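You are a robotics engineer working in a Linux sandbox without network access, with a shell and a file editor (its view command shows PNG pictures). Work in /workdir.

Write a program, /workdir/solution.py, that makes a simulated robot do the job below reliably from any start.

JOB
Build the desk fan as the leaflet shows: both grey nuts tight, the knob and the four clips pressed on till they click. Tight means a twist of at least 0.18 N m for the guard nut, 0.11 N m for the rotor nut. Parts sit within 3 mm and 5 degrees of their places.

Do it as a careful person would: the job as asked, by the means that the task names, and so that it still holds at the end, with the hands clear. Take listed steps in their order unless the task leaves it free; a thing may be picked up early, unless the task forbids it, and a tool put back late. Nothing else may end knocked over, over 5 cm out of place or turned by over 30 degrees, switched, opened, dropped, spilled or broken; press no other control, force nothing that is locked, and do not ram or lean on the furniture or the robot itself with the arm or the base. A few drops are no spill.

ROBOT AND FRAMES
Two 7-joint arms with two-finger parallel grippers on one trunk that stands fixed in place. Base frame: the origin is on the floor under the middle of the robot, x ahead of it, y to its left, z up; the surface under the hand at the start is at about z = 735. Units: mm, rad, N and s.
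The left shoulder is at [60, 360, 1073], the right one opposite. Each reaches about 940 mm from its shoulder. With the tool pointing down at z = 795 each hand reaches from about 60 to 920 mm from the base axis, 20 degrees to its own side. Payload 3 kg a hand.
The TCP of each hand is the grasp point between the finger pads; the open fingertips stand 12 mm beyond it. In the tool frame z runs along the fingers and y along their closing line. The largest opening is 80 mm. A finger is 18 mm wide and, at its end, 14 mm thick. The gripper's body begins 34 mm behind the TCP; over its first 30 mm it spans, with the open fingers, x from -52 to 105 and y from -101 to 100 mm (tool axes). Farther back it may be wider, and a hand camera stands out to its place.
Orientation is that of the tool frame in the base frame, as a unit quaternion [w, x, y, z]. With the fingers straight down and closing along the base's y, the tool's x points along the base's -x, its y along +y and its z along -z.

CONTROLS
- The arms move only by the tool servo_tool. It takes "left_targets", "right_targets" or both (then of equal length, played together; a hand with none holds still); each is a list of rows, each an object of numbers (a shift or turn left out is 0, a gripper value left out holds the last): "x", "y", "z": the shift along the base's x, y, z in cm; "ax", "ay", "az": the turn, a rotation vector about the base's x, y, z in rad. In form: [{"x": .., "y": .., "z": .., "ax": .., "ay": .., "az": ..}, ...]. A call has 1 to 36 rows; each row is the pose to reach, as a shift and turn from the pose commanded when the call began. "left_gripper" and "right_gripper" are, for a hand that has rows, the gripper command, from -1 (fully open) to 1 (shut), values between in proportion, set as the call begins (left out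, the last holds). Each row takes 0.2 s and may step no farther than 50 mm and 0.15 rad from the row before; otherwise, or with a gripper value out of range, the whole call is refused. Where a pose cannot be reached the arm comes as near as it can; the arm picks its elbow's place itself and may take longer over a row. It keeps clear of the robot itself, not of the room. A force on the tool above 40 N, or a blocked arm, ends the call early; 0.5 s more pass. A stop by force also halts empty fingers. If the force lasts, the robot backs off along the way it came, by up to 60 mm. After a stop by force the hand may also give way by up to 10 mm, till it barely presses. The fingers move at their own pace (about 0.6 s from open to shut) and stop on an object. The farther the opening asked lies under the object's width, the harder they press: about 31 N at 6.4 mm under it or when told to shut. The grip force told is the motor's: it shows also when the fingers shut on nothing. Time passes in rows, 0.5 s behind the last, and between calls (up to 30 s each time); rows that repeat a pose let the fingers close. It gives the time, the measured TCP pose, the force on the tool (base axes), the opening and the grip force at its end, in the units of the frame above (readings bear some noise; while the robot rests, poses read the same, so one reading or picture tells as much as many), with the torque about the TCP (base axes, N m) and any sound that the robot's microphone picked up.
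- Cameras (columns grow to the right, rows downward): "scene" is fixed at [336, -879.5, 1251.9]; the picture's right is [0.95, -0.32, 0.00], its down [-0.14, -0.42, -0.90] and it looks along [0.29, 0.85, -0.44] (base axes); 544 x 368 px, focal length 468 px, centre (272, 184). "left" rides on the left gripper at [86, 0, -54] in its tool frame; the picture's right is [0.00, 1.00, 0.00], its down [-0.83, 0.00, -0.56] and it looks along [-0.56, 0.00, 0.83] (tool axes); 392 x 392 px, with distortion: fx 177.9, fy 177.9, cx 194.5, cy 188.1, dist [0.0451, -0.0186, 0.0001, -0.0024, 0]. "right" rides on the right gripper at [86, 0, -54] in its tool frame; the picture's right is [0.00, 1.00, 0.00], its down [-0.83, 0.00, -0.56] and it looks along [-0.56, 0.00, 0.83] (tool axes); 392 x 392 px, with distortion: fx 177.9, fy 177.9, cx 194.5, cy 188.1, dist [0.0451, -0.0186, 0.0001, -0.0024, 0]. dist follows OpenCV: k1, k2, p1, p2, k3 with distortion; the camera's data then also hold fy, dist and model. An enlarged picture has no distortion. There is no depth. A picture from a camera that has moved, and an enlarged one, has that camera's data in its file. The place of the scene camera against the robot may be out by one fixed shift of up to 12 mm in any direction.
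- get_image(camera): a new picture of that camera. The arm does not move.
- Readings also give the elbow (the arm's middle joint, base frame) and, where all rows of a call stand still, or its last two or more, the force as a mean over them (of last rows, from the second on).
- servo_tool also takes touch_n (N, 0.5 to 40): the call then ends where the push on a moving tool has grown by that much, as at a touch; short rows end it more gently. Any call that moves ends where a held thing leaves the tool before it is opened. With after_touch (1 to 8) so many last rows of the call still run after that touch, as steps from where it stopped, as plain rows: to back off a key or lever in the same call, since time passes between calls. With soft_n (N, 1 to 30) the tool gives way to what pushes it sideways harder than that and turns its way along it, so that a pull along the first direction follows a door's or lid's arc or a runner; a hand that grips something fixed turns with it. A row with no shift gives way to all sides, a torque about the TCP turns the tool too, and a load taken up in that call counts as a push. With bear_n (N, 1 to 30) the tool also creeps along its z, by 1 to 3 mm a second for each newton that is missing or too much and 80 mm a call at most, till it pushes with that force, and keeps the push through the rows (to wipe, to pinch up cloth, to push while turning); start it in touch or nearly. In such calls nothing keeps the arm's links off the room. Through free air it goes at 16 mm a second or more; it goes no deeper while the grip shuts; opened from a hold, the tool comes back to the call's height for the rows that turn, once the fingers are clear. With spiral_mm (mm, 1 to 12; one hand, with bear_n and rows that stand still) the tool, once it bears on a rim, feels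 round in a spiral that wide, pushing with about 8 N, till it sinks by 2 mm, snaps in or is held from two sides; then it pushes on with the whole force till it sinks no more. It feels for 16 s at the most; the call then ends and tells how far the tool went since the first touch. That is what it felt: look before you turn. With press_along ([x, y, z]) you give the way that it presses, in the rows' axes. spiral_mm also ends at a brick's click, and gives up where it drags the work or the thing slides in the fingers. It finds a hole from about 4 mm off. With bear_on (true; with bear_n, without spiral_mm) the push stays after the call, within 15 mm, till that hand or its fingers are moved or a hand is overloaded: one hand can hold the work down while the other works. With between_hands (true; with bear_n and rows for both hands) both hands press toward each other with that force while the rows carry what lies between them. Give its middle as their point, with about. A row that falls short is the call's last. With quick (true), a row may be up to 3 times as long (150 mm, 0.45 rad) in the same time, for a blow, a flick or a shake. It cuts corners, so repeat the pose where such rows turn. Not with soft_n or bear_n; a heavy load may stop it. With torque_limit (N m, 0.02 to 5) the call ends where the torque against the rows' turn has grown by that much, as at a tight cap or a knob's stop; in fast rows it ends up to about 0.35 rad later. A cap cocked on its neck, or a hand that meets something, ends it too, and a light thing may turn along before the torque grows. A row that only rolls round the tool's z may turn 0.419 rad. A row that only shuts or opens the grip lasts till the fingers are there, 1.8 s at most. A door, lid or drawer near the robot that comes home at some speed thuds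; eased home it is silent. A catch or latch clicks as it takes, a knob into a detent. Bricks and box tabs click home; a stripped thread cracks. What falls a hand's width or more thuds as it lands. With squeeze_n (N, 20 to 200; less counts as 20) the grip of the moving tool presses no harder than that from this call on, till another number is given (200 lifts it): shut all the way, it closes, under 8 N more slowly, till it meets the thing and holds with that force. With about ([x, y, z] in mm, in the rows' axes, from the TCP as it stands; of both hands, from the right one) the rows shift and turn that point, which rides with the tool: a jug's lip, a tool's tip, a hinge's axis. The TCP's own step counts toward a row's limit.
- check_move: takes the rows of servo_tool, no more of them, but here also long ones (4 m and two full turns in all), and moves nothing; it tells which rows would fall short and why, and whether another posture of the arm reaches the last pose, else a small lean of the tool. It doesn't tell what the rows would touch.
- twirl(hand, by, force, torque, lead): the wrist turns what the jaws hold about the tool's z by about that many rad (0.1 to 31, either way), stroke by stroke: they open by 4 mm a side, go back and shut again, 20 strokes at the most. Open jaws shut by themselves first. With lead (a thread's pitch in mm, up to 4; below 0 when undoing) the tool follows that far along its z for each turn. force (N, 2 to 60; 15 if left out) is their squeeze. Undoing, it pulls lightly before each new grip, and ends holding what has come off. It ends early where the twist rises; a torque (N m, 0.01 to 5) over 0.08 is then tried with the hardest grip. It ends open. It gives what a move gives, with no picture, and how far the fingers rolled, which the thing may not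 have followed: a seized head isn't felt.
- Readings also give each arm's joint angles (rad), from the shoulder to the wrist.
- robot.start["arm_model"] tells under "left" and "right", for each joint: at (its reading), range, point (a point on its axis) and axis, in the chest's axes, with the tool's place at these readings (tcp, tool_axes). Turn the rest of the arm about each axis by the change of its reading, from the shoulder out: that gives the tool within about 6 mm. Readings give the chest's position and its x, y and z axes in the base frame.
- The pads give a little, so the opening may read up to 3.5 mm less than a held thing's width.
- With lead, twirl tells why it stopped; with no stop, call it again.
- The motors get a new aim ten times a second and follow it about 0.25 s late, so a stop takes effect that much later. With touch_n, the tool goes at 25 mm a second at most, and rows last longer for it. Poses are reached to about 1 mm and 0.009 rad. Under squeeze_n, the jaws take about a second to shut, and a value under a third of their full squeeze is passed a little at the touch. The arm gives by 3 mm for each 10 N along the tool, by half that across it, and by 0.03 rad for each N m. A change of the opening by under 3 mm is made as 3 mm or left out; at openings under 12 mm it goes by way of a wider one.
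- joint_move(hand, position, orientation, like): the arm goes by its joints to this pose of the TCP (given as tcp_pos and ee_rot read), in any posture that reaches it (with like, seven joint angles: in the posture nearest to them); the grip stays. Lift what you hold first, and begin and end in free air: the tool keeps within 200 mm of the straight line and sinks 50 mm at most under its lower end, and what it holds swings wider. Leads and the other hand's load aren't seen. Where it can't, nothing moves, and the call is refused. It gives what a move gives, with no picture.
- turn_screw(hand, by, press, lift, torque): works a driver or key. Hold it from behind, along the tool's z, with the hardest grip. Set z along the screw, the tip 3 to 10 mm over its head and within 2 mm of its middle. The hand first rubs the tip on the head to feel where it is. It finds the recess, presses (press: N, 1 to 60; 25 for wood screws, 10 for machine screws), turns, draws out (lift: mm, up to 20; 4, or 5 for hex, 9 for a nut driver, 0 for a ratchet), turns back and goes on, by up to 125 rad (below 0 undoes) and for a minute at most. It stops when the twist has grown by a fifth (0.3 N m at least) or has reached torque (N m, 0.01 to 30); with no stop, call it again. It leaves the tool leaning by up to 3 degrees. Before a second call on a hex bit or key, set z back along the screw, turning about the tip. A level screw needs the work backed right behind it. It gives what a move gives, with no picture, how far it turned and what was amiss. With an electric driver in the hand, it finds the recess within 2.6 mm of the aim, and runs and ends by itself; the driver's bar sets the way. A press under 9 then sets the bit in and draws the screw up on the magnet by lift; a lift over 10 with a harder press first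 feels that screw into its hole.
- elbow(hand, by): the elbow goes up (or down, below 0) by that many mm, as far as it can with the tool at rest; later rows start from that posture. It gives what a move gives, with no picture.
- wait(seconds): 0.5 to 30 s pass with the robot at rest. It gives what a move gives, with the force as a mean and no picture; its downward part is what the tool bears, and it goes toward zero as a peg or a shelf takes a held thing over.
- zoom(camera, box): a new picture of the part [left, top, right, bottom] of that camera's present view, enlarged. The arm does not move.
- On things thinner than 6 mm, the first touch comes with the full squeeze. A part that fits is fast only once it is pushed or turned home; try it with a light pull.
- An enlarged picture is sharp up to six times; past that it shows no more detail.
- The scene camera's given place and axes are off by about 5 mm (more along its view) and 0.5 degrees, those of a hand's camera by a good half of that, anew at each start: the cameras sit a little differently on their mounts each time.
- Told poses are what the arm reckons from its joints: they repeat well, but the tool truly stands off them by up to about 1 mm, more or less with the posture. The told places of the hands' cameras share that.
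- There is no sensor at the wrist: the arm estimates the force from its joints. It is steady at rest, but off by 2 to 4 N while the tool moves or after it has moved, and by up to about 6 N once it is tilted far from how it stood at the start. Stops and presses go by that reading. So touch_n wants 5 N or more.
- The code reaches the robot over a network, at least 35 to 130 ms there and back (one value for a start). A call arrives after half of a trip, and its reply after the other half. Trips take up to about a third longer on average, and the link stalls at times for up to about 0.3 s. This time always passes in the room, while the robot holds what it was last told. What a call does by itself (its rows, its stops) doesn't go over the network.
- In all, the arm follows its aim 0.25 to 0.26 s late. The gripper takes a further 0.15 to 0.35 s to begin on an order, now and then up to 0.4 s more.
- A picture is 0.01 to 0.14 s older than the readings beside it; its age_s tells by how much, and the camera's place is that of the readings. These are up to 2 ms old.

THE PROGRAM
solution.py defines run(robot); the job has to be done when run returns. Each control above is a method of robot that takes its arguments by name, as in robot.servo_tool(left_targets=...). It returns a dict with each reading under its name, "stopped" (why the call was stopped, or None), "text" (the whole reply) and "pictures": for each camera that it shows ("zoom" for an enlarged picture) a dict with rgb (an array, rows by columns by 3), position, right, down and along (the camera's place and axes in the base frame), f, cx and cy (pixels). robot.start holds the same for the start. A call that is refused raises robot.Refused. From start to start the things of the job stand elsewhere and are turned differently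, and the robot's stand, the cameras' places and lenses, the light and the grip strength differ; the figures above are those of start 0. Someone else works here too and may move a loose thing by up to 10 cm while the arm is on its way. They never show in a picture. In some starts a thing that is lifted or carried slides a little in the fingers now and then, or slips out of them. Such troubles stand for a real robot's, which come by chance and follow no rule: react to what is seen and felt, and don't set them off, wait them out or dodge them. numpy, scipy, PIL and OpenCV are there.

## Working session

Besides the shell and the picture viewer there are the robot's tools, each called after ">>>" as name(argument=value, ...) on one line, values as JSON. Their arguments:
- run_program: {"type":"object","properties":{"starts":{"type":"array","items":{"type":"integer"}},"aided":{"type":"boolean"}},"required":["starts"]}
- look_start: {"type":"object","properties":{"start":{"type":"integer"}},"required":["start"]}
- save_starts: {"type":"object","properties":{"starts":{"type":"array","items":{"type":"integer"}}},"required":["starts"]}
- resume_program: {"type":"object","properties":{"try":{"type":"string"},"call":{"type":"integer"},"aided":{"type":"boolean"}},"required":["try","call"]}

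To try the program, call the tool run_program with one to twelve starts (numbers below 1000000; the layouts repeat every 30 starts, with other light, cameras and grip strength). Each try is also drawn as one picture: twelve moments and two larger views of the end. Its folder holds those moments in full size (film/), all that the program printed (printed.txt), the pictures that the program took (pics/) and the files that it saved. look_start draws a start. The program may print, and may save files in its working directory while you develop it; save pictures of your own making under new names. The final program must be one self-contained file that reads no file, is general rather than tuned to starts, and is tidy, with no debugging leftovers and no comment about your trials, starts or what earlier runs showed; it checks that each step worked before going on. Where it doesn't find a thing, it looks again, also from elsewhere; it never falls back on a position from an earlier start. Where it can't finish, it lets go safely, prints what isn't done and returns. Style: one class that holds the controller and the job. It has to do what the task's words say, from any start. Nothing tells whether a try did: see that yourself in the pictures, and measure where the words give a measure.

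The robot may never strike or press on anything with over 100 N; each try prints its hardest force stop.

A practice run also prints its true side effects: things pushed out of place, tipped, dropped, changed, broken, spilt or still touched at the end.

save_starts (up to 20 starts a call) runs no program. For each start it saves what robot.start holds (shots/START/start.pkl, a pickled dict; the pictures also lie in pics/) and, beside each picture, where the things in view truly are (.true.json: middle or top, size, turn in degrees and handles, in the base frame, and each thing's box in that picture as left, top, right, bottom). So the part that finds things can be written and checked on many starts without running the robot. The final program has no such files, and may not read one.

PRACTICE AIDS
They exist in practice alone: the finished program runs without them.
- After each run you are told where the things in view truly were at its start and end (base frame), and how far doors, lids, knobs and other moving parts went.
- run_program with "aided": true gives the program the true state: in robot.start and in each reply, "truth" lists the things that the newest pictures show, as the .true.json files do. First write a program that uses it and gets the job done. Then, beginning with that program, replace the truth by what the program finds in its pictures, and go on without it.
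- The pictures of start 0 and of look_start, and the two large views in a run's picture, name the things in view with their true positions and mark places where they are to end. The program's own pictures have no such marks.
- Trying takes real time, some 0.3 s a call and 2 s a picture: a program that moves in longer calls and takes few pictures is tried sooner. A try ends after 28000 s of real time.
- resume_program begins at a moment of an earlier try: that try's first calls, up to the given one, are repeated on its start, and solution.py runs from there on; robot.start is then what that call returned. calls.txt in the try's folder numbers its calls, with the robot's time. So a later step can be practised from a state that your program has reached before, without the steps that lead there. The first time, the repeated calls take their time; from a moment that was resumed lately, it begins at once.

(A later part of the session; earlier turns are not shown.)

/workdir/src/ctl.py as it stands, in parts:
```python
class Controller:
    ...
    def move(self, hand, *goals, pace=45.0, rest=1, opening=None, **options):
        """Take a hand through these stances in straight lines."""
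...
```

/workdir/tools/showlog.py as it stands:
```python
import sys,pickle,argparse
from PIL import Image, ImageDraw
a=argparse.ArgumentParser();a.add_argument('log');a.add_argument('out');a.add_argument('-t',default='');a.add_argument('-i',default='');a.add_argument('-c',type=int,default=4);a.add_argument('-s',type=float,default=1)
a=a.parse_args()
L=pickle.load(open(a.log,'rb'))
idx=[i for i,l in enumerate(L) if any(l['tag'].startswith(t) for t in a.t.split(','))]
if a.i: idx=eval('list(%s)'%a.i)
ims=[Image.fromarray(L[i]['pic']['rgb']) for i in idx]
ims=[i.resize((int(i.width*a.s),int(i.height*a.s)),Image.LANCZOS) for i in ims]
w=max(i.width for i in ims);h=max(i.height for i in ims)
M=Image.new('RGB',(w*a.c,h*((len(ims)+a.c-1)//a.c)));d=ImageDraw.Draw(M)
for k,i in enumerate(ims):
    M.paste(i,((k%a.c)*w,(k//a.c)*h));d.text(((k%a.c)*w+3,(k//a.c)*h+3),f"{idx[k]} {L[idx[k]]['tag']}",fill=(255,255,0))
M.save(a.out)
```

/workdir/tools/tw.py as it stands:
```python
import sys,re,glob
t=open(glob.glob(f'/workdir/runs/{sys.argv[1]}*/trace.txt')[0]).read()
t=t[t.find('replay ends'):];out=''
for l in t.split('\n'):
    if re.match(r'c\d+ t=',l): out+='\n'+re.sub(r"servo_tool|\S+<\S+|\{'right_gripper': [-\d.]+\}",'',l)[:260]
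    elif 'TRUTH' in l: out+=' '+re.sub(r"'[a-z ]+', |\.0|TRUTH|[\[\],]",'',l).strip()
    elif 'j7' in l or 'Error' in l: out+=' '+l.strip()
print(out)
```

```bash
cd /workdir && python tools/tw.py 021 | sed "s/'right_gripper': 1.0//; s/j7.*z//" | cut -c1-330
```

```text
 (539 -105 826 -74 0) (563 -98 870 -48 0)  148.5 NUT 129.14
c153 t=204.5  r n=16   | [562.6, -97.8, 884.5] F [-4.3, 0.7, 2.9] M [-0.14, -0.55, 0.12] w 62.4 0.0  | 
c154 t=205.4  r n=2   | [562.9, -97.3, 884.0] F [-3.3, 0.1, 1.9] M [-0.03, -0.48, 0.09] w 62.4 0.1  | 
c155 t=222.6 twirl r n=0 {'by': 3, 'force': 20, 'torque': 0.2, 'lead': 1.25}  | [562.6, -98.3, 882.7] F [-2.6, 1.4, 0.8] M [-0.29, -0.58, 0.05] w 73.6 0.0 | STOP the twist at the wrist rose to the torque asked for | fingers rolled: 2.269 strokes: 3 stopped: th (538 -102 826 -80 0) (563 -98 870 -176 0)  147.7 NUT 128.59
c157 t=236.3 twirl r n=0 {'by': 3, 'force': 20, 'torque': 0.3, 'lead': 1.25}  | [562.2, -98.6, 882.7] F [-2.4, 0.9, 0.5] M [-0.03, -0.24, 0.13] w 71.7 0.0 | STOP the twist at the wrist rose to the torque asked for | fingers rolled: 0.017 strokes: 2 stopped: th (538 -102 826 -81 0) (562 -98 870 180 0)  147.7 NUT 128.28
c159 t=238.9  r n=8   | [562.8, -98.3, 883.3] F [-2.0, 0.0, 0.5] M [0.01, -0.25, 0.34] w 61.8 0.0  | 
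c160 t=239.9  r n=2   | [562.4, -97.2, 884.1] F [-2.3, -0.2, 0.2] M [0.03, -0.25, 0.37] w 61.8 0.1  | 
c161 t=241.9  r n=4   | [562.9, -97.3, 884.0] F [-4.6, -0.2, 3.0] M [-0.02, -0.13, 0.41] w 47.7 31.2  | 
c162 t=243.3  r n=4 {, 'bear_n': 8}  | [562.9, -97.2, 883.6] F [-4.9, 0.0, 6.6] M [0.04, -0.6, 0.62] w 47.4 30.5  |  (538 -102 826 -81 0) (562 -98 870 179 0)  148.6 NUT 129.06
c164 t=244.7  r n=4 {, 'bear_n': 8}  | [562.9, -97.2, 883.3] F [0.6, 0.7, 7.4] M [-0.1, -0.24, 0.74] w 47.7 31.3  |  (538 -102 826 -81 0) (562 -98 870 175 0)  148.3 NUT 129.15
c166 t=246.2  r n=4 {, 'bear_n': 8}  | [563.0, -97.3, 882.7] F [-2.9, 1.7, 7.6] M [-0.35, -0.44, 0.5] w 47.7 30.8  |  (537 -100 826 -85 0) (562 -98 870 170 0)  147.7 NUT 129.16
c168 t=247.7  r n=4 {, 'bear_n': 8}  | [563.1, -97.7, 882.6] F [-0.9, 0.1, 8.0] M [-0.09, -0.34, 0.69] w 48.0 31.4  |  (537 -99 826 -89 0) (562 -98 870 165 0)  147.6 NUT 129.31
c170 t=249.1  r n=4 {, 'bear_n': 8}  | [562.2, -97.6, 882.7] F [-3.1, 2.5, 7.2] M [0.34, -0.34, 0.59] w 48.0 31.1  |  (536 -96 826 -94 0) (561 -98 870 159 0)  147.7 NUT 129.62
c172 t=250.6  r n=4 {, 'bear_n': 8}  | [562.5, -98.0, 882.7] F [-4.1, 1.3, 7.5] M [-0.32, -0.24, 0.71] w 48.0 31.6  |  (536 -94 826 -99 0) (561 -98 870 155 0)  147.7 NUT 129.54
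c174 t=252.1  r n=4 {, 'bear_n': 8}  | [562.4, -97.3, 882.7] F [-3.6, 2.2, 7.0] M [0.01, -0.62, 0.45] w 48.3 31.0  |  (537 -92 826 -103 0) (561 -97 870 150 0)  147.7 NUT 129.45
c176 t=253.5  r n=4 {, 'bear_n': 8}  | [562.5, -97.4, 882.7] F [-4.0, 1.3, 8.5] M [0.07, -0.56, 0.68] w 48.6 31.4  |  (537 -91 826 -105 0) (561 -97 870 148 0)  147.7 NUT 129.92
c178 t=255.0  r n=4 {, 'bear_n': 8}  | [562.5, -97.4, 882.7] F [-3.1, 2.0, 7.8] M [0.01, -0.49, 0.55] w 48.6 31.1  |  (537 -90 826 -106 0) (561 -97 870 148 0)  147.7 NUT 129.58
c180 t=256.5  r n=4 {, 'bear_n': 8}  | [562.7, -97.6, 882.7] F [-2.1, -0.1, 7.1] M [-0.01, -0.27, 0.24] w 48.3 31.3  |  (537 -90 826 -106 0) (561 -97 870 148 0)  147.7 NUT 129.72
c182 t=257.5  r n=2   | [562.7, -97.6, 882.7] F [-0.9, 0.7, 2.0] M [0.14, -0.28, 0.18] w 48.3 30.8  | 
c183 t=259.5  r n=6   | [562.5, -97.8, 883.5] F [-4.0, 1.8, 1.2] M [0.0, -0.6, -0.16] w 62.4 0.0  | 
c184 t=260.5  r n=2   | [562.9, -96.9, 883.5] F [-4.5, 0.9, 1.4] M [0.15, -0.67, -0.19] w 62.4 0.0  | 
c185 t=262.7  r n=4   | [561.7, -96.1, 883.9] F [-4.5, 4.4, 1.9] M [0.03, -0.38, -0.26] w 48.3 30.9  | 
c186 t=264.0  r n=4 {, 'bear_n': 16}  | [562.5, -95.6, 882.6] F [-8.4, 1.5, 15.1] M [0.02, -0.1, 0.35] w 47.7 28.7  |  (537 -90 826 -105 0) (561 -97 870 148 0)  147.6 NUT 129.67
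c188 t=265.5  r n=4 {, 'bear_n': 16}  | [563.3, -95.1, 882.8] F [-3.0, 1.4, 17.3] M [0.13, 0.0, 0.84] w 47.4 28.7  |  (537 -90 826 -107 0) (561 -97 870 147 0)  147.8 NUT 129.65
c190 t=266.9  r n=4 {, 'bear_n': 16}  | [564.0, -95.5, 882.8] F [-1.3, 3.5, 13.2] M [-0.14, -0.44, 0.58] w 47.7 29.4  |  (538 -89 826 -109 0) (562 -97 870 142 0)  147.8 NUT 129.24
c192 t=268.4  r n=4 {, 'bear_n': 16}  | [564.6, -96.0, 882.9] F [-0.5, 0.5, 14.8] M [-0.04, -0.57, 0.93] w 48.0 30.1  |  (538 -90 826 -110 0) (561 -98 870 139 0)  147.9 NUT 129.5
c194 t=269.9  r n=4 {, 'bear_n': 16}  | [565.6, -96.4, 882.8] F [2.9, 0.8, 14.6] M [0.15, -0.27, 0.7] w 48.3 30.4  |  (537 -90 826 -111 0) (560 -99 870 137 0)  147.8 NUT 130.05
c196 t=271.4  r n=4 {, 'bear_n': 16}  | [566.1, -97.0, 882.8] F [1.5, 1.2, 13.6] M [0.02, -0.36, 0.82] w 48.6 31.1  |  (536 -90 826 -113 0) (559 -99 870 135 0)  147.8 NUT 131.04
c198 t=272.8  r n=4 {, 'bear_n': 16}  | [567.6, -97.4, 882.9] F [4.6, 1.9, 16.4] M [-0.17, -0.87, 0.69] w 48.0 30.1  |  (535 -89 826 -114 0) (558 -99 870 134 0)  147.9 NUT 131.09
c200 t=274.3  r n=4 {, 'bear_n': 16}  | [567.2, -99.4, 882.8] F [4.8, -0.7, 13.4] M [-0.9, -0.62, 0.25] w 47.4 28.8  |  (533 -89 826 -116 0) (556 -100 870 133 0)  147.8 NUT 133.11
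c202 t=275.7  r n=4 {, 'bear_n': 16}  | [566.1, -99.3, 883.1] F [1.6, -7.0, 15.0] M [0.02, -0.72, 0.68] w 47.4 27.6  |  (531 -87 826 -118 0) (553 -99 870 130 0)  148.1 NUT 134.09
c204 t=277.2  r n=4 {, 'bear_n': 16}  | [566.3, -99.5, 883.1] F [1.0, -6.2, 15.3] M [-0.24, -0.57, 0.68] w 47.0 27.9  |  (530 -86 826 -119 0) (552 -98 870 129 0)  148.1 NUT 134.61
c206 t=278.2  r n=2   | [565.1, -100.4, 882.8] F [2.9, -3.9, 7.2] M [-0.71, -0.24, 0.06] w 47.0 27.6  | 
c207 t=280.9  r n=6   | [562.3, -95.0, 883.0] F [-4.2, 4.2, 6.8] M [-0.15, -0.24, 0.01] w 62.4 0.9  | 
c208 t=281.9  r n=2   | [561.9, -97.1, 883.2] F [-4.6, 6.6, 4.8] M [-0.3, -0.14, -0.12] w 62.7 1.5  | 
c209 t=283.9  r n=4   | [562.5, -96.2, 884.2] F [-4.5, 8.4, 5.7] M [0.06, -0.36, 0.05] w 47.4 30.9  | 
c210 t=285.2  r n=4 {, 'bear_n': 28}  | [563.8, -93.5, 883.0] F [-2.4, 10.5, 24.4] M [-0.62, -0.28, 0.19] w 47.4 30.8  |  (539 -84 826 -128 0) (559 -99 870 120 0)  148.0 NUT 133.62
c212 t=286.7  r n=4 {, 'bear_n': 28}  | [565.3, -93.5, 882.7] F [-1.6, 8.5, 27.6] M [-0.47, -0.22, 0.65] w 47.4 31.4  |  (541 -83 826 -130 0) (560 -99 870 118 0)  147.7 NUT 132.37
c214 t=288.1  r n=4 {, 'bear_n': 28}  | [565.4, -94.4, 882.7] F [0.6, 8.4, 29.0] M [-0.55, -0.07, 0.81] w 47.7 31.2  |  (541 -83 826 -130 0) (560 -99 870 115 0)  147.7 NUT 130.37
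c216 t=289.6  r n=4 {, 'bear_n': 28}  | [566.0, -94.9, 882.9] F [-1.0, 5.8, 27.9] M [-0.22, 0.02, 0.96] w 48.0 30.4  |  (541 -83 826 -130 0) (560 -99 870 114 0)  147.9 NUT 130.26
c218 t=291.0  r n=4 {, 'bear_n': 28}  | [566.7, -95.7, 883.0] F [1.1, 4.9, 30.8] M [0.14, 0.13, 1.07] w 48.6 31.0  |  (541 -83 826 -130 0) (560 -99 870 112 0)  148.0 NUT 130.24
c220 t=292.5  r n=4 {, 'bear_n': 28}  | [568.1, -96.1, 883.0] F [4.0, 6.5, 26.1] M [-0.06, -0.74, 0.84] w 48.3 30.9  |  (541 -83 826 -130 0) (560 -99 870 110 0)  148.0 NUT 130.21
c222 t=293.9  r n=4 {, 'bear_n': 28}  | [570.1, -97.3, 883.1] F [10.0, 3.5, 23.4] M [-0.08, -0.69, 0.83] w 47.4 31.2  |  (541 -83 826 -130 0) (560 -99 870 109 0)  148.1 NUT 130.99
c224 t=295.4  r n=4 {, 'bear_n': 28}  | [570.9, -98.9, 883.1] F [11.0, -1.8, 30.8] M [0.2, -0.38, 0.85] w 47.0 30.3  |  (540 -84 826 -131 0) (559 -100 870 107 0)  148.1 NUT 132.08
c226 t=296.9  r n=4 {, 'bear_n': 28}  | [570.4, -100.8, 883.1] F [9.7, -4.9, 29.2] M [-0.35, -0.54, 0.83] w 47.0 29.8  |  (538 -84 826 -133 0) (556 -101 870 105 0)  148.1 NUT 133.47
c228 t=298.9  r n=4 {, 'bear_n': 28}  | [572.0, -103.2, 882.9] F [10.5, -9.4, 29.7] M [-0.19, -0.27, 0.68] w 44.8 28.8  |  (537 -84 826 -133 0) (555 -101 870 104 0)  147.9 NUT 133.76
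c230 t=299.9  r n=2   | [567.2, -101.3, 883.0] F [6.6, -3.1, 8.7] M [0.04, -0.55, 0.14] w 44.5 28.6  | 
```

```bash
cd /workdir
python tools/showlog.py runs/005_start0/log.pkl v/a.png -t rotor -c 4 -s .9
```

```text
(no output)
```

View /workdir/v/a.png

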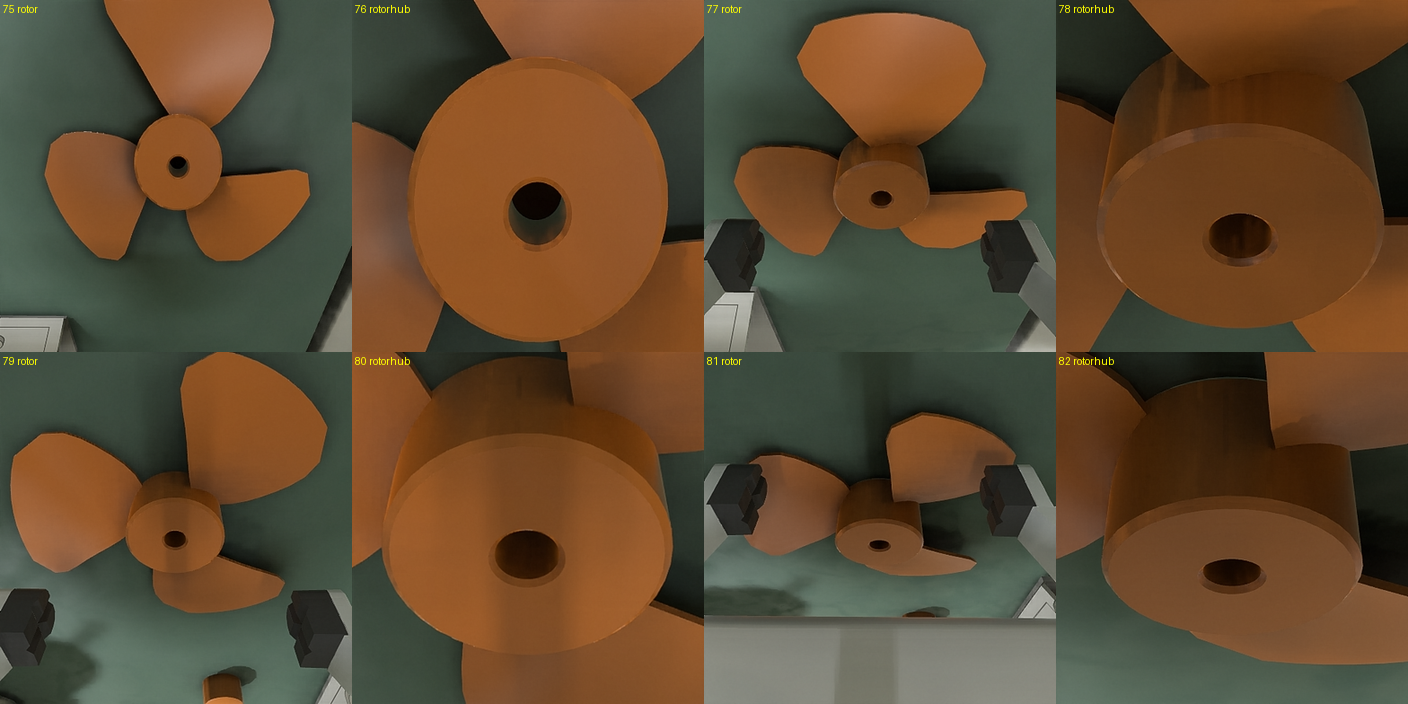

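```bash
cd /workdir && ls -la . src dev tools && wc -l src/*.py dev/*.py
```

```text
.:
total 88
drwxr-xr-x 11 agent agent  4096 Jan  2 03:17 .
drwxr-xr-x 22 root  root   4096 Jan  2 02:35 ..
drwxr-xr-x  2 agent agent  4096 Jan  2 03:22 __pycache__
-rw-r--r--  1 agent agent   345 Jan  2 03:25 build.py
drwxr-xr-x  2 agent agent  4096 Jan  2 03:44 dev
drwxr-xr-x  2 agent agent  4096 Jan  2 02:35 pics
drwxr-xr-x 32 agent agent  4096 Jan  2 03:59 runs
drwxr-xr-x 32 agent agent  4096 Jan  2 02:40 shots
-rw-r--r--  1 agent agent 35356 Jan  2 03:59 solution.py
drwxr-xr-x  2 agent agent  4096 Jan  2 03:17 src
drwxr-xr-x  3 agent agent  4096 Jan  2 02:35 start0
drwxr-xr-x  2 agent agent  4096 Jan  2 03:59 tools
drwxr-xr-x  2 agent agent  4096 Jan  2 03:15 v

dev:
total 84
drwxr-xr-x  2 agent agent 4096 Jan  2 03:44 .
drwxr-xr-x 11 agent agent 4096 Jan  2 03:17 ..
-rw-r--r--  1 agent agent 2843 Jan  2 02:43 base0.py
-rw-r--r--  1 agent agent 2172 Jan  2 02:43 e1.py
-rw-r--r--  1 agent agent 2738 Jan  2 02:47 e2.py
-rw-r--r--  1 agent agent 1244 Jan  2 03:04 e3.py
-rw-r--r--  1 agent agent 1923 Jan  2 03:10 finger.pkl
-rw-r--r--  1 agent agent 1878 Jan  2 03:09 finger0.py
-rw-r--r--  1 agent agent 3311 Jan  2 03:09 finger1.py
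-rw-r--r--  1 agent agent 1335 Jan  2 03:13 finger2.py
-rw-r--r--  1 agent agent 2144 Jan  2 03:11 geo0.py
-rw-r--r--  1 agent agent 3168 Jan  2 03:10 geo1.py
-rw-r--r--  1 agent agent 1774 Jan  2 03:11 geo2.py
-rw-r--r--  1 agent agent 1918 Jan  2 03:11 geo3.py
-rw-r--r--  1 agent agent 4821 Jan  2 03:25 rec.py
-rw-r--r--  1 agent agent 4045 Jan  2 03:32 x0.py
-rw-r--r--  1 agent agent 2057 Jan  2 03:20 x1.py
-rw-r--r--  1 agent agent 1702 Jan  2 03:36 x2.py
-rw-r--r--  1 agent agent 3366 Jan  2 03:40 x3.py
-rw-r--r--  1 agent agent 2430 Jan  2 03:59 x4.py

src:
total 36
drwxr-xr-x  2 agent agent  4096 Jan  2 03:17 .
drwxr-xr-x 11 agent agent  4096 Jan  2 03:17 ..
-rw-r--r--  1 agent agent 10265 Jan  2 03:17 core.py
-rw-r--r--  1 agent agent  5594 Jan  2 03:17 ctl.py
-rw-r--r--  1 agent agent  4783 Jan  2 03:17 models.py

tools:
total 36
drwxr-xr-x  2 agent agent 4096 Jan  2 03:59 .
drwxr-xr-x 11 agent agent 4096 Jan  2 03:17 ..
-rw-r--r--  1 agent agent 1154 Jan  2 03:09 dv.py
-rw-r--r--  1 agent agent  793 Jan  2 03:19 fits.py
-rw-r--r--  1 agent agent  947 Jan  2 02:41 mont.py
-rw-r--r--  1 agent agent 1123 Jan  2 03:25 pics.py
-rw-r--r--  1 agent agent  874 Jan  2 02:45 showlog.py
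-rw-r--r--  1 agent agent  245 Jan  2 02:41 truth.py
-rw-r--r--  1 agent agent  412 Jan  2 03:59 tw.py
  231 src/core.py
  129 src/ctl.py
  117 src/models.py
   47 dev/base0.py
   45 dev/e1.py
   54 dev/e2.py
   26 dev/e3.py
   29 dev/finger0.py
   64 dev/finger1.py
   25 dev/finger2.py
   30 dev/geo0.py
   53 dev/geo1.py
   27 dev/geo2.py
   28 dev/geo3.py
   84 dev/rec.py
   75 dev/x0.py
   44 dev/x1.py
   30 dev/x2.py
   64 dev/x3.py
   53 dev/x4.py
 1255 total
```

```bash
cd /workdir && cat src/core.py
```

```text
import itertools
import math
from types import SimpleNamespace

import cv2
import numpy as np
from scipy.spatial.transform import Rotation

TABLE = 735.0
UP = np.array([0.0, 0.0, 1.0])
DOWN = np.diag([-1.0, 1.0, -1.0])
MOUNT_AT = np.array([86.0, 0.0, -54.0])
MOUNT_AXES = Rotation.from_euler("zy", [90.0, -34.22], degrees=True).as_matrix()

# Kinds of edge: weights on the change of log colour from the inside outwards.
ANY, LIGHT, DARK, ORANGE, ON_MAT = range(5)
EDGE_WEIGHTS = np.array([[0, 0, 0], [-.5, -.1, -.4], [.33, .33, .33], [-.7, .3, .4], [-1.5, 2, -.5]])


def turn(vector):
    return Rotation.from_rotvec(vector).as_matrix()


def turn_of(matrix):
    return Rotation.from_matrix(matrix).as_rotvec()


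def spin(angle):
    return turn([0.0, 0.0, angle])


def heading(angle):
    return np.array([math.cos(angle), math.sin(angle), 0.0])


def pose(at, axes=None):
    return SimpleNamespace(at=np.array(at, float), axes=np.eye(3) if axes is None else axes)


def place(frame, points):
    """Points of a frame, in that frame's parent."""
    return frame.at + np.asarray(points, float) @ frame.axes.T


def within(frame, points):
    """Points of a frame's parent, in that frame."""
    return (np.asarray(points, float) - frame.at) @ frame.axes


def chain(outer, inner):
    return pose(place(outer, inner.at), outer.axes @ inner.axes)


def inverse(frame):
    return pose(-frame.at @ frame.axes, frame.axes.T)


def make_view(picture, camera):
    """A picture with its camera's pose, and its smoothed log colours."""
    smooth = cv2.GaussianBlur(picture["rgb"].astype(np.float32), (0, 0), 0.9)
    return SimpleNamespace(at=camera.at, axes=camera.axes, f=picture["f"], rgb=picture["rgb"],
                           centre=np.array([picture["cx"], picture["cy"]]) - 0.5,
                           log=np.log(smooth + 12.0), hidden=None)


def project(view, points):
    local = within(view, points)
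    return view.centre + view.f * local[..., :2] / np.maximum(local[..., 2:], 1.0)


def on_level(view, pixels, z):
    """Where the rays of these pixels meet the level z."""
    flat = (np.asarray(pixels, float) - view.centre) / view.f
    rays = np.concatenate([flat, np.ones_like(flat[..., :1])], -1) @ view.axes.T
    return view.at + rays * (z - view.at[2]) / np.minimum(rays[..., 2:], -0.05)


def sample(image, pixels, border=cv2.BORDER_REPLICATE):
    grid = pixels.reshape(pixels.shape[0], -1, 2).astype(np.float32)
    values = cv2.remap(image, grid, None, cv2.INTER_LINEAR, borderMode=border)
    return values.reshape(pixels.shape[:-1] + image.shape[2:])


def in_sight(view, pixels, margin=3):
    rows, columns = view.rgb.shape[:2]
    seen = np.all((pixels > margin) & (pixels < np.array([columns, rows]) - 1 - margin), -1)
    if view.hidden is not None:
        spots = np.clip(pixels, 0, [columns - 1, rows - 1]).astype(int)
        seen &= view.hidden[spots[..., 1], spots[..., 0]] == 0
    return seen


# An edge is an array of rows: point (3), tangent (3), kind.  Seen from the camera,
# the thing lies to the left of the tangent.
def line(start, end, kind, count=12):
    start, end = np.array(start, float), np.array(end, float)
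    points = start + np.linspace(0, 1, count)[:, None] * (end - start)
    tangent = (end - start) / np.linalg.norm(end - start)
    return np.column_stack([points, np.tile(tangent, (count, 1)), np.full(count, kind)])


def ring(radius, z, kind, count=48, centre=(0.0, 0.0), hole=False):
    a = np.linspace(0, 2 * math.pi, count, endpoint=False)
    way = -1.0 if hole else 1.0
    return np.column_stack([centre[0] + radius * np.cos(a), centre[1] + radius * np.sin(a),
                            np.full(count, z), -way * np.sin(a), way * np.cos(a),
                            np.zeros(count), np.full(count, kind)])


def solid(profile, centre=(0.0, 0.0)):
    """Surface points of a round body, from its (radius, z) profile."""
    return np.vstack([ring(radius, z, ANY, 72, centre)[:, :3] for radius, z in profile])


def silhouette(view, frame, points, kind, count=64):
    """The outline of the convex body that these points of the frame span."""
    pixels = project(view, place(frame, points))
    order = cv2.convexHull(pixels.astype(np.float32), clockwise=True, returnPoints=False)[:, 0]
    order = np.append(order, order[0])
    run = np.append(0, np.cumsum(np.linalg.norm(np.diff(pixels[order], axis=0), axis=1)))
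    stops = (np.arange(count) + 0.5) * run[-1] / count

    def along(where):
        return np.column_stack([np.interp(where % run[-1], run, points[order, k]) for k in range(3)])

    tangents = along(stops + run[-1] / 300) - along(stops - run[-1] / 300)
    tangents /= np.linalg.norm(tangents, axis=1, keepdims=True) + 1e-9
    return np.column_stack([along(stops), tangents, np.full(count, kind)])


def edge_pixels(view, frame, edge):
    """Where an edge's points show, and its outward normals there."""
    pixels = project(view, place(frame, edge[:, :3]))
    step = project(view, place(frame, edge[:, :3] + 0.05 * edge[:, 3:6])) - pixels
    step /= np.linalg.norm(step, axis=1, keepdims=True) + 1e-9
    return pixels, np.column_stack([-step[:, 1], step[:, 0]])


def edge_strength(view, pixels, normals, kinds, reach):
    """The strength of each point's kind of edge, pixel by pixel along its normal."""
    across = np.arange(-reach - 2, reach + 3)[None, :, None, None] * normals[:, None, None]
    sideways = np.arange(-2, 3)[None, None, :, None] * (normals[:, ::-1] * [1, -1])[:, None, None]
    colours = sample(view.log, pixels[:, None, None] + across + sideways).mean(2)
    change = colours[:, 2:] - colours[:, :-2]
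    signed = np.einsum("nsc,nc->ns", change, EDGE_WEIGHTS[kinds])
    return np.where((kinds == ANY)[:, None], np.linalg.norm(change, axis=2) / 1.7, signed)


def find_edges(view, pixels, normals, kinds, reach):
    """How far along its normal each point's edge lies, and whether there is one."""
    strength = edge_strength(view, pixels, normals, kinds, reach)
    middle, before, after = strength[:, 1:-1], strength[:, :-2], strength[:, 2:]
    offsets = np.arange(-reach, reach + 1)
    peaks = np.where((middle >= before) & (middle > after), np.minimum(middle, 0.25 + 0.2 * middle), 0)
    best = np.argmax(peaks * (1 - 0.5 * (offsets / reach) ** 2), axis=1)
    rows = np.arange(len(best))
    a, b, c = before[rows, best], middle[rows, best], after[rows, best]
    found = peaks[rows, best] > 0.025
    return offsets[best] + np.where(found, 0.5 * (a - c) / np.minimum(a - 2 * b + c, -1e-6), 0), found


def nudged(frame, step):
    return pose(frame.at + step[:3], turn(step[3:]) @ frame.axes)


def fit_pose(views, outline, guess, freedom, reaches=(4.0, 2.5, 1.5, 1.0, 0.7, 0.7)):
    """Lay a model's edges on those of the pictures.

    outline(view, frame) gives the edges that the view should show, freedom how far the
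    three shifts and three turns may stray from the guess, and reaches how far (mm) each
    round searches.  The result also holds its support: the share of the edges found.
    """
    freedom = np.array(freedom, float) + 1e-5
    total = np.zeros(6)
    frame, support = guess, 0.0
    for reach_mm in reaches:
        slopes, misses, scales, hits = [], [], [], []
        for view in views:
            edge = outline(view, frame)
            pixels, normals = edge_pixels(view, frame, edge)
            seen = in_sight(view, pixels)
            if seen.sum() < 4:
                continue
            edge, pixels, normals = edge[seen], pixels[seen], normals[seen]
            per_mm = view.f / np.median(within(view, place(frame, edge[:, :3]))[:, 2])
            reach = max(3, int(round(reach_mm * per_mm)))
            miss, found = find_edges(view, pixels, normals, edge[:, 6].astype(int), reach)
            moved = [project(view, place(nudged(frame, 1e-3 * unit), edge[:, :3])) for unit in np.eye(6)]
            slopes.append(np.column_stack([np.sum((m - pixels) * normals, 1) * 1e3 for m in moved])[found])
            misses.append(miss[found])
            scales.append(np.tile([max(1.0, reach / 4), max(1.5, 0.4 * per_mm)], (found.sum(), 1)))
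            hits.append(len(found))
        if not hits or sum(map(len, misses)) < 8:
            support = 0.0
            break
        slope, miss, scale = np.vstack(slopes), np.concatenate(misses), np.vstack(scales)
        step = np.zeros(6)
        for widen in (4.0, 2.0, 1.4, 1.0, 1.0, 1.0):
            weight = 0.15 / (1 + ((miss - slope @ step) / (widen * scale[:, 0])) ** 2) ** 2
            step = np.linalg.solve(slope.T @ (slope * weight[:, None]) + np.diag(freedom ** -2),
                                   slope.T @ (weight * miss) - total * freedom ** -2)
        total += step
        frame = nudged(guess, total)
        support = np.sum(np.abs(miss - slope @ step) < scale[:, 1]) / sum(hits)
    return SimpleNamespace(at=frame.at, axes=frame.axes, support=float(support))


def shift_scores(view, frame, edge, shifts, slack):
    """How well an edge lies on the picture under each of these shifts, give or take slack mm."""
    points = place(frame, edge[:, :3])
    normals = edge_pixels(view, frame, edge)[1]
    gap = max(1.5, slack * view.f / np.median(within(view, points)[:, 2]))
    smooth = cv2.GaussianBlur(view.log, (0, 0), gap / 2)
    pixels = project(view, points[None] + shifts[:, None])
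    change = sample(smooth, pixels + gap * normals) - sample(smooth, pixels - gap * normals)
    kinds = edge[:, 6].astype(int)
    strength = np.where(kinds == ANY, np.linalg.norm(change, axis=2) / 1.7,
                        np.einsum("snc,nc->sn", change, EDGE_WEIGHTS[kinds]))
    return np.mean(np.tanh(strength / 0.3) * in_sight(view, pixels), axis=1)


def lattice(extents, step):
    """Shifts that fill a box of these half sizes."""
    ranges = [step * np.arange(-int(extent / step), int(extent / step) + 1) for extent in extents]
    return np.stack(np.meshgrid(*ranges, indexing="ij"), -1).reshape(-1, 3)


def search_pose(views, outline, guess, shifts, slack):
    """The guess, moved by the shift under which its edges fit best."""
    scores = sum(shift_scores(view, guess, outline(view, guess), shifts, slack) for view in views)
    return pose(guess.at + shifts[np.argmax(scores)], guess.axes)
```

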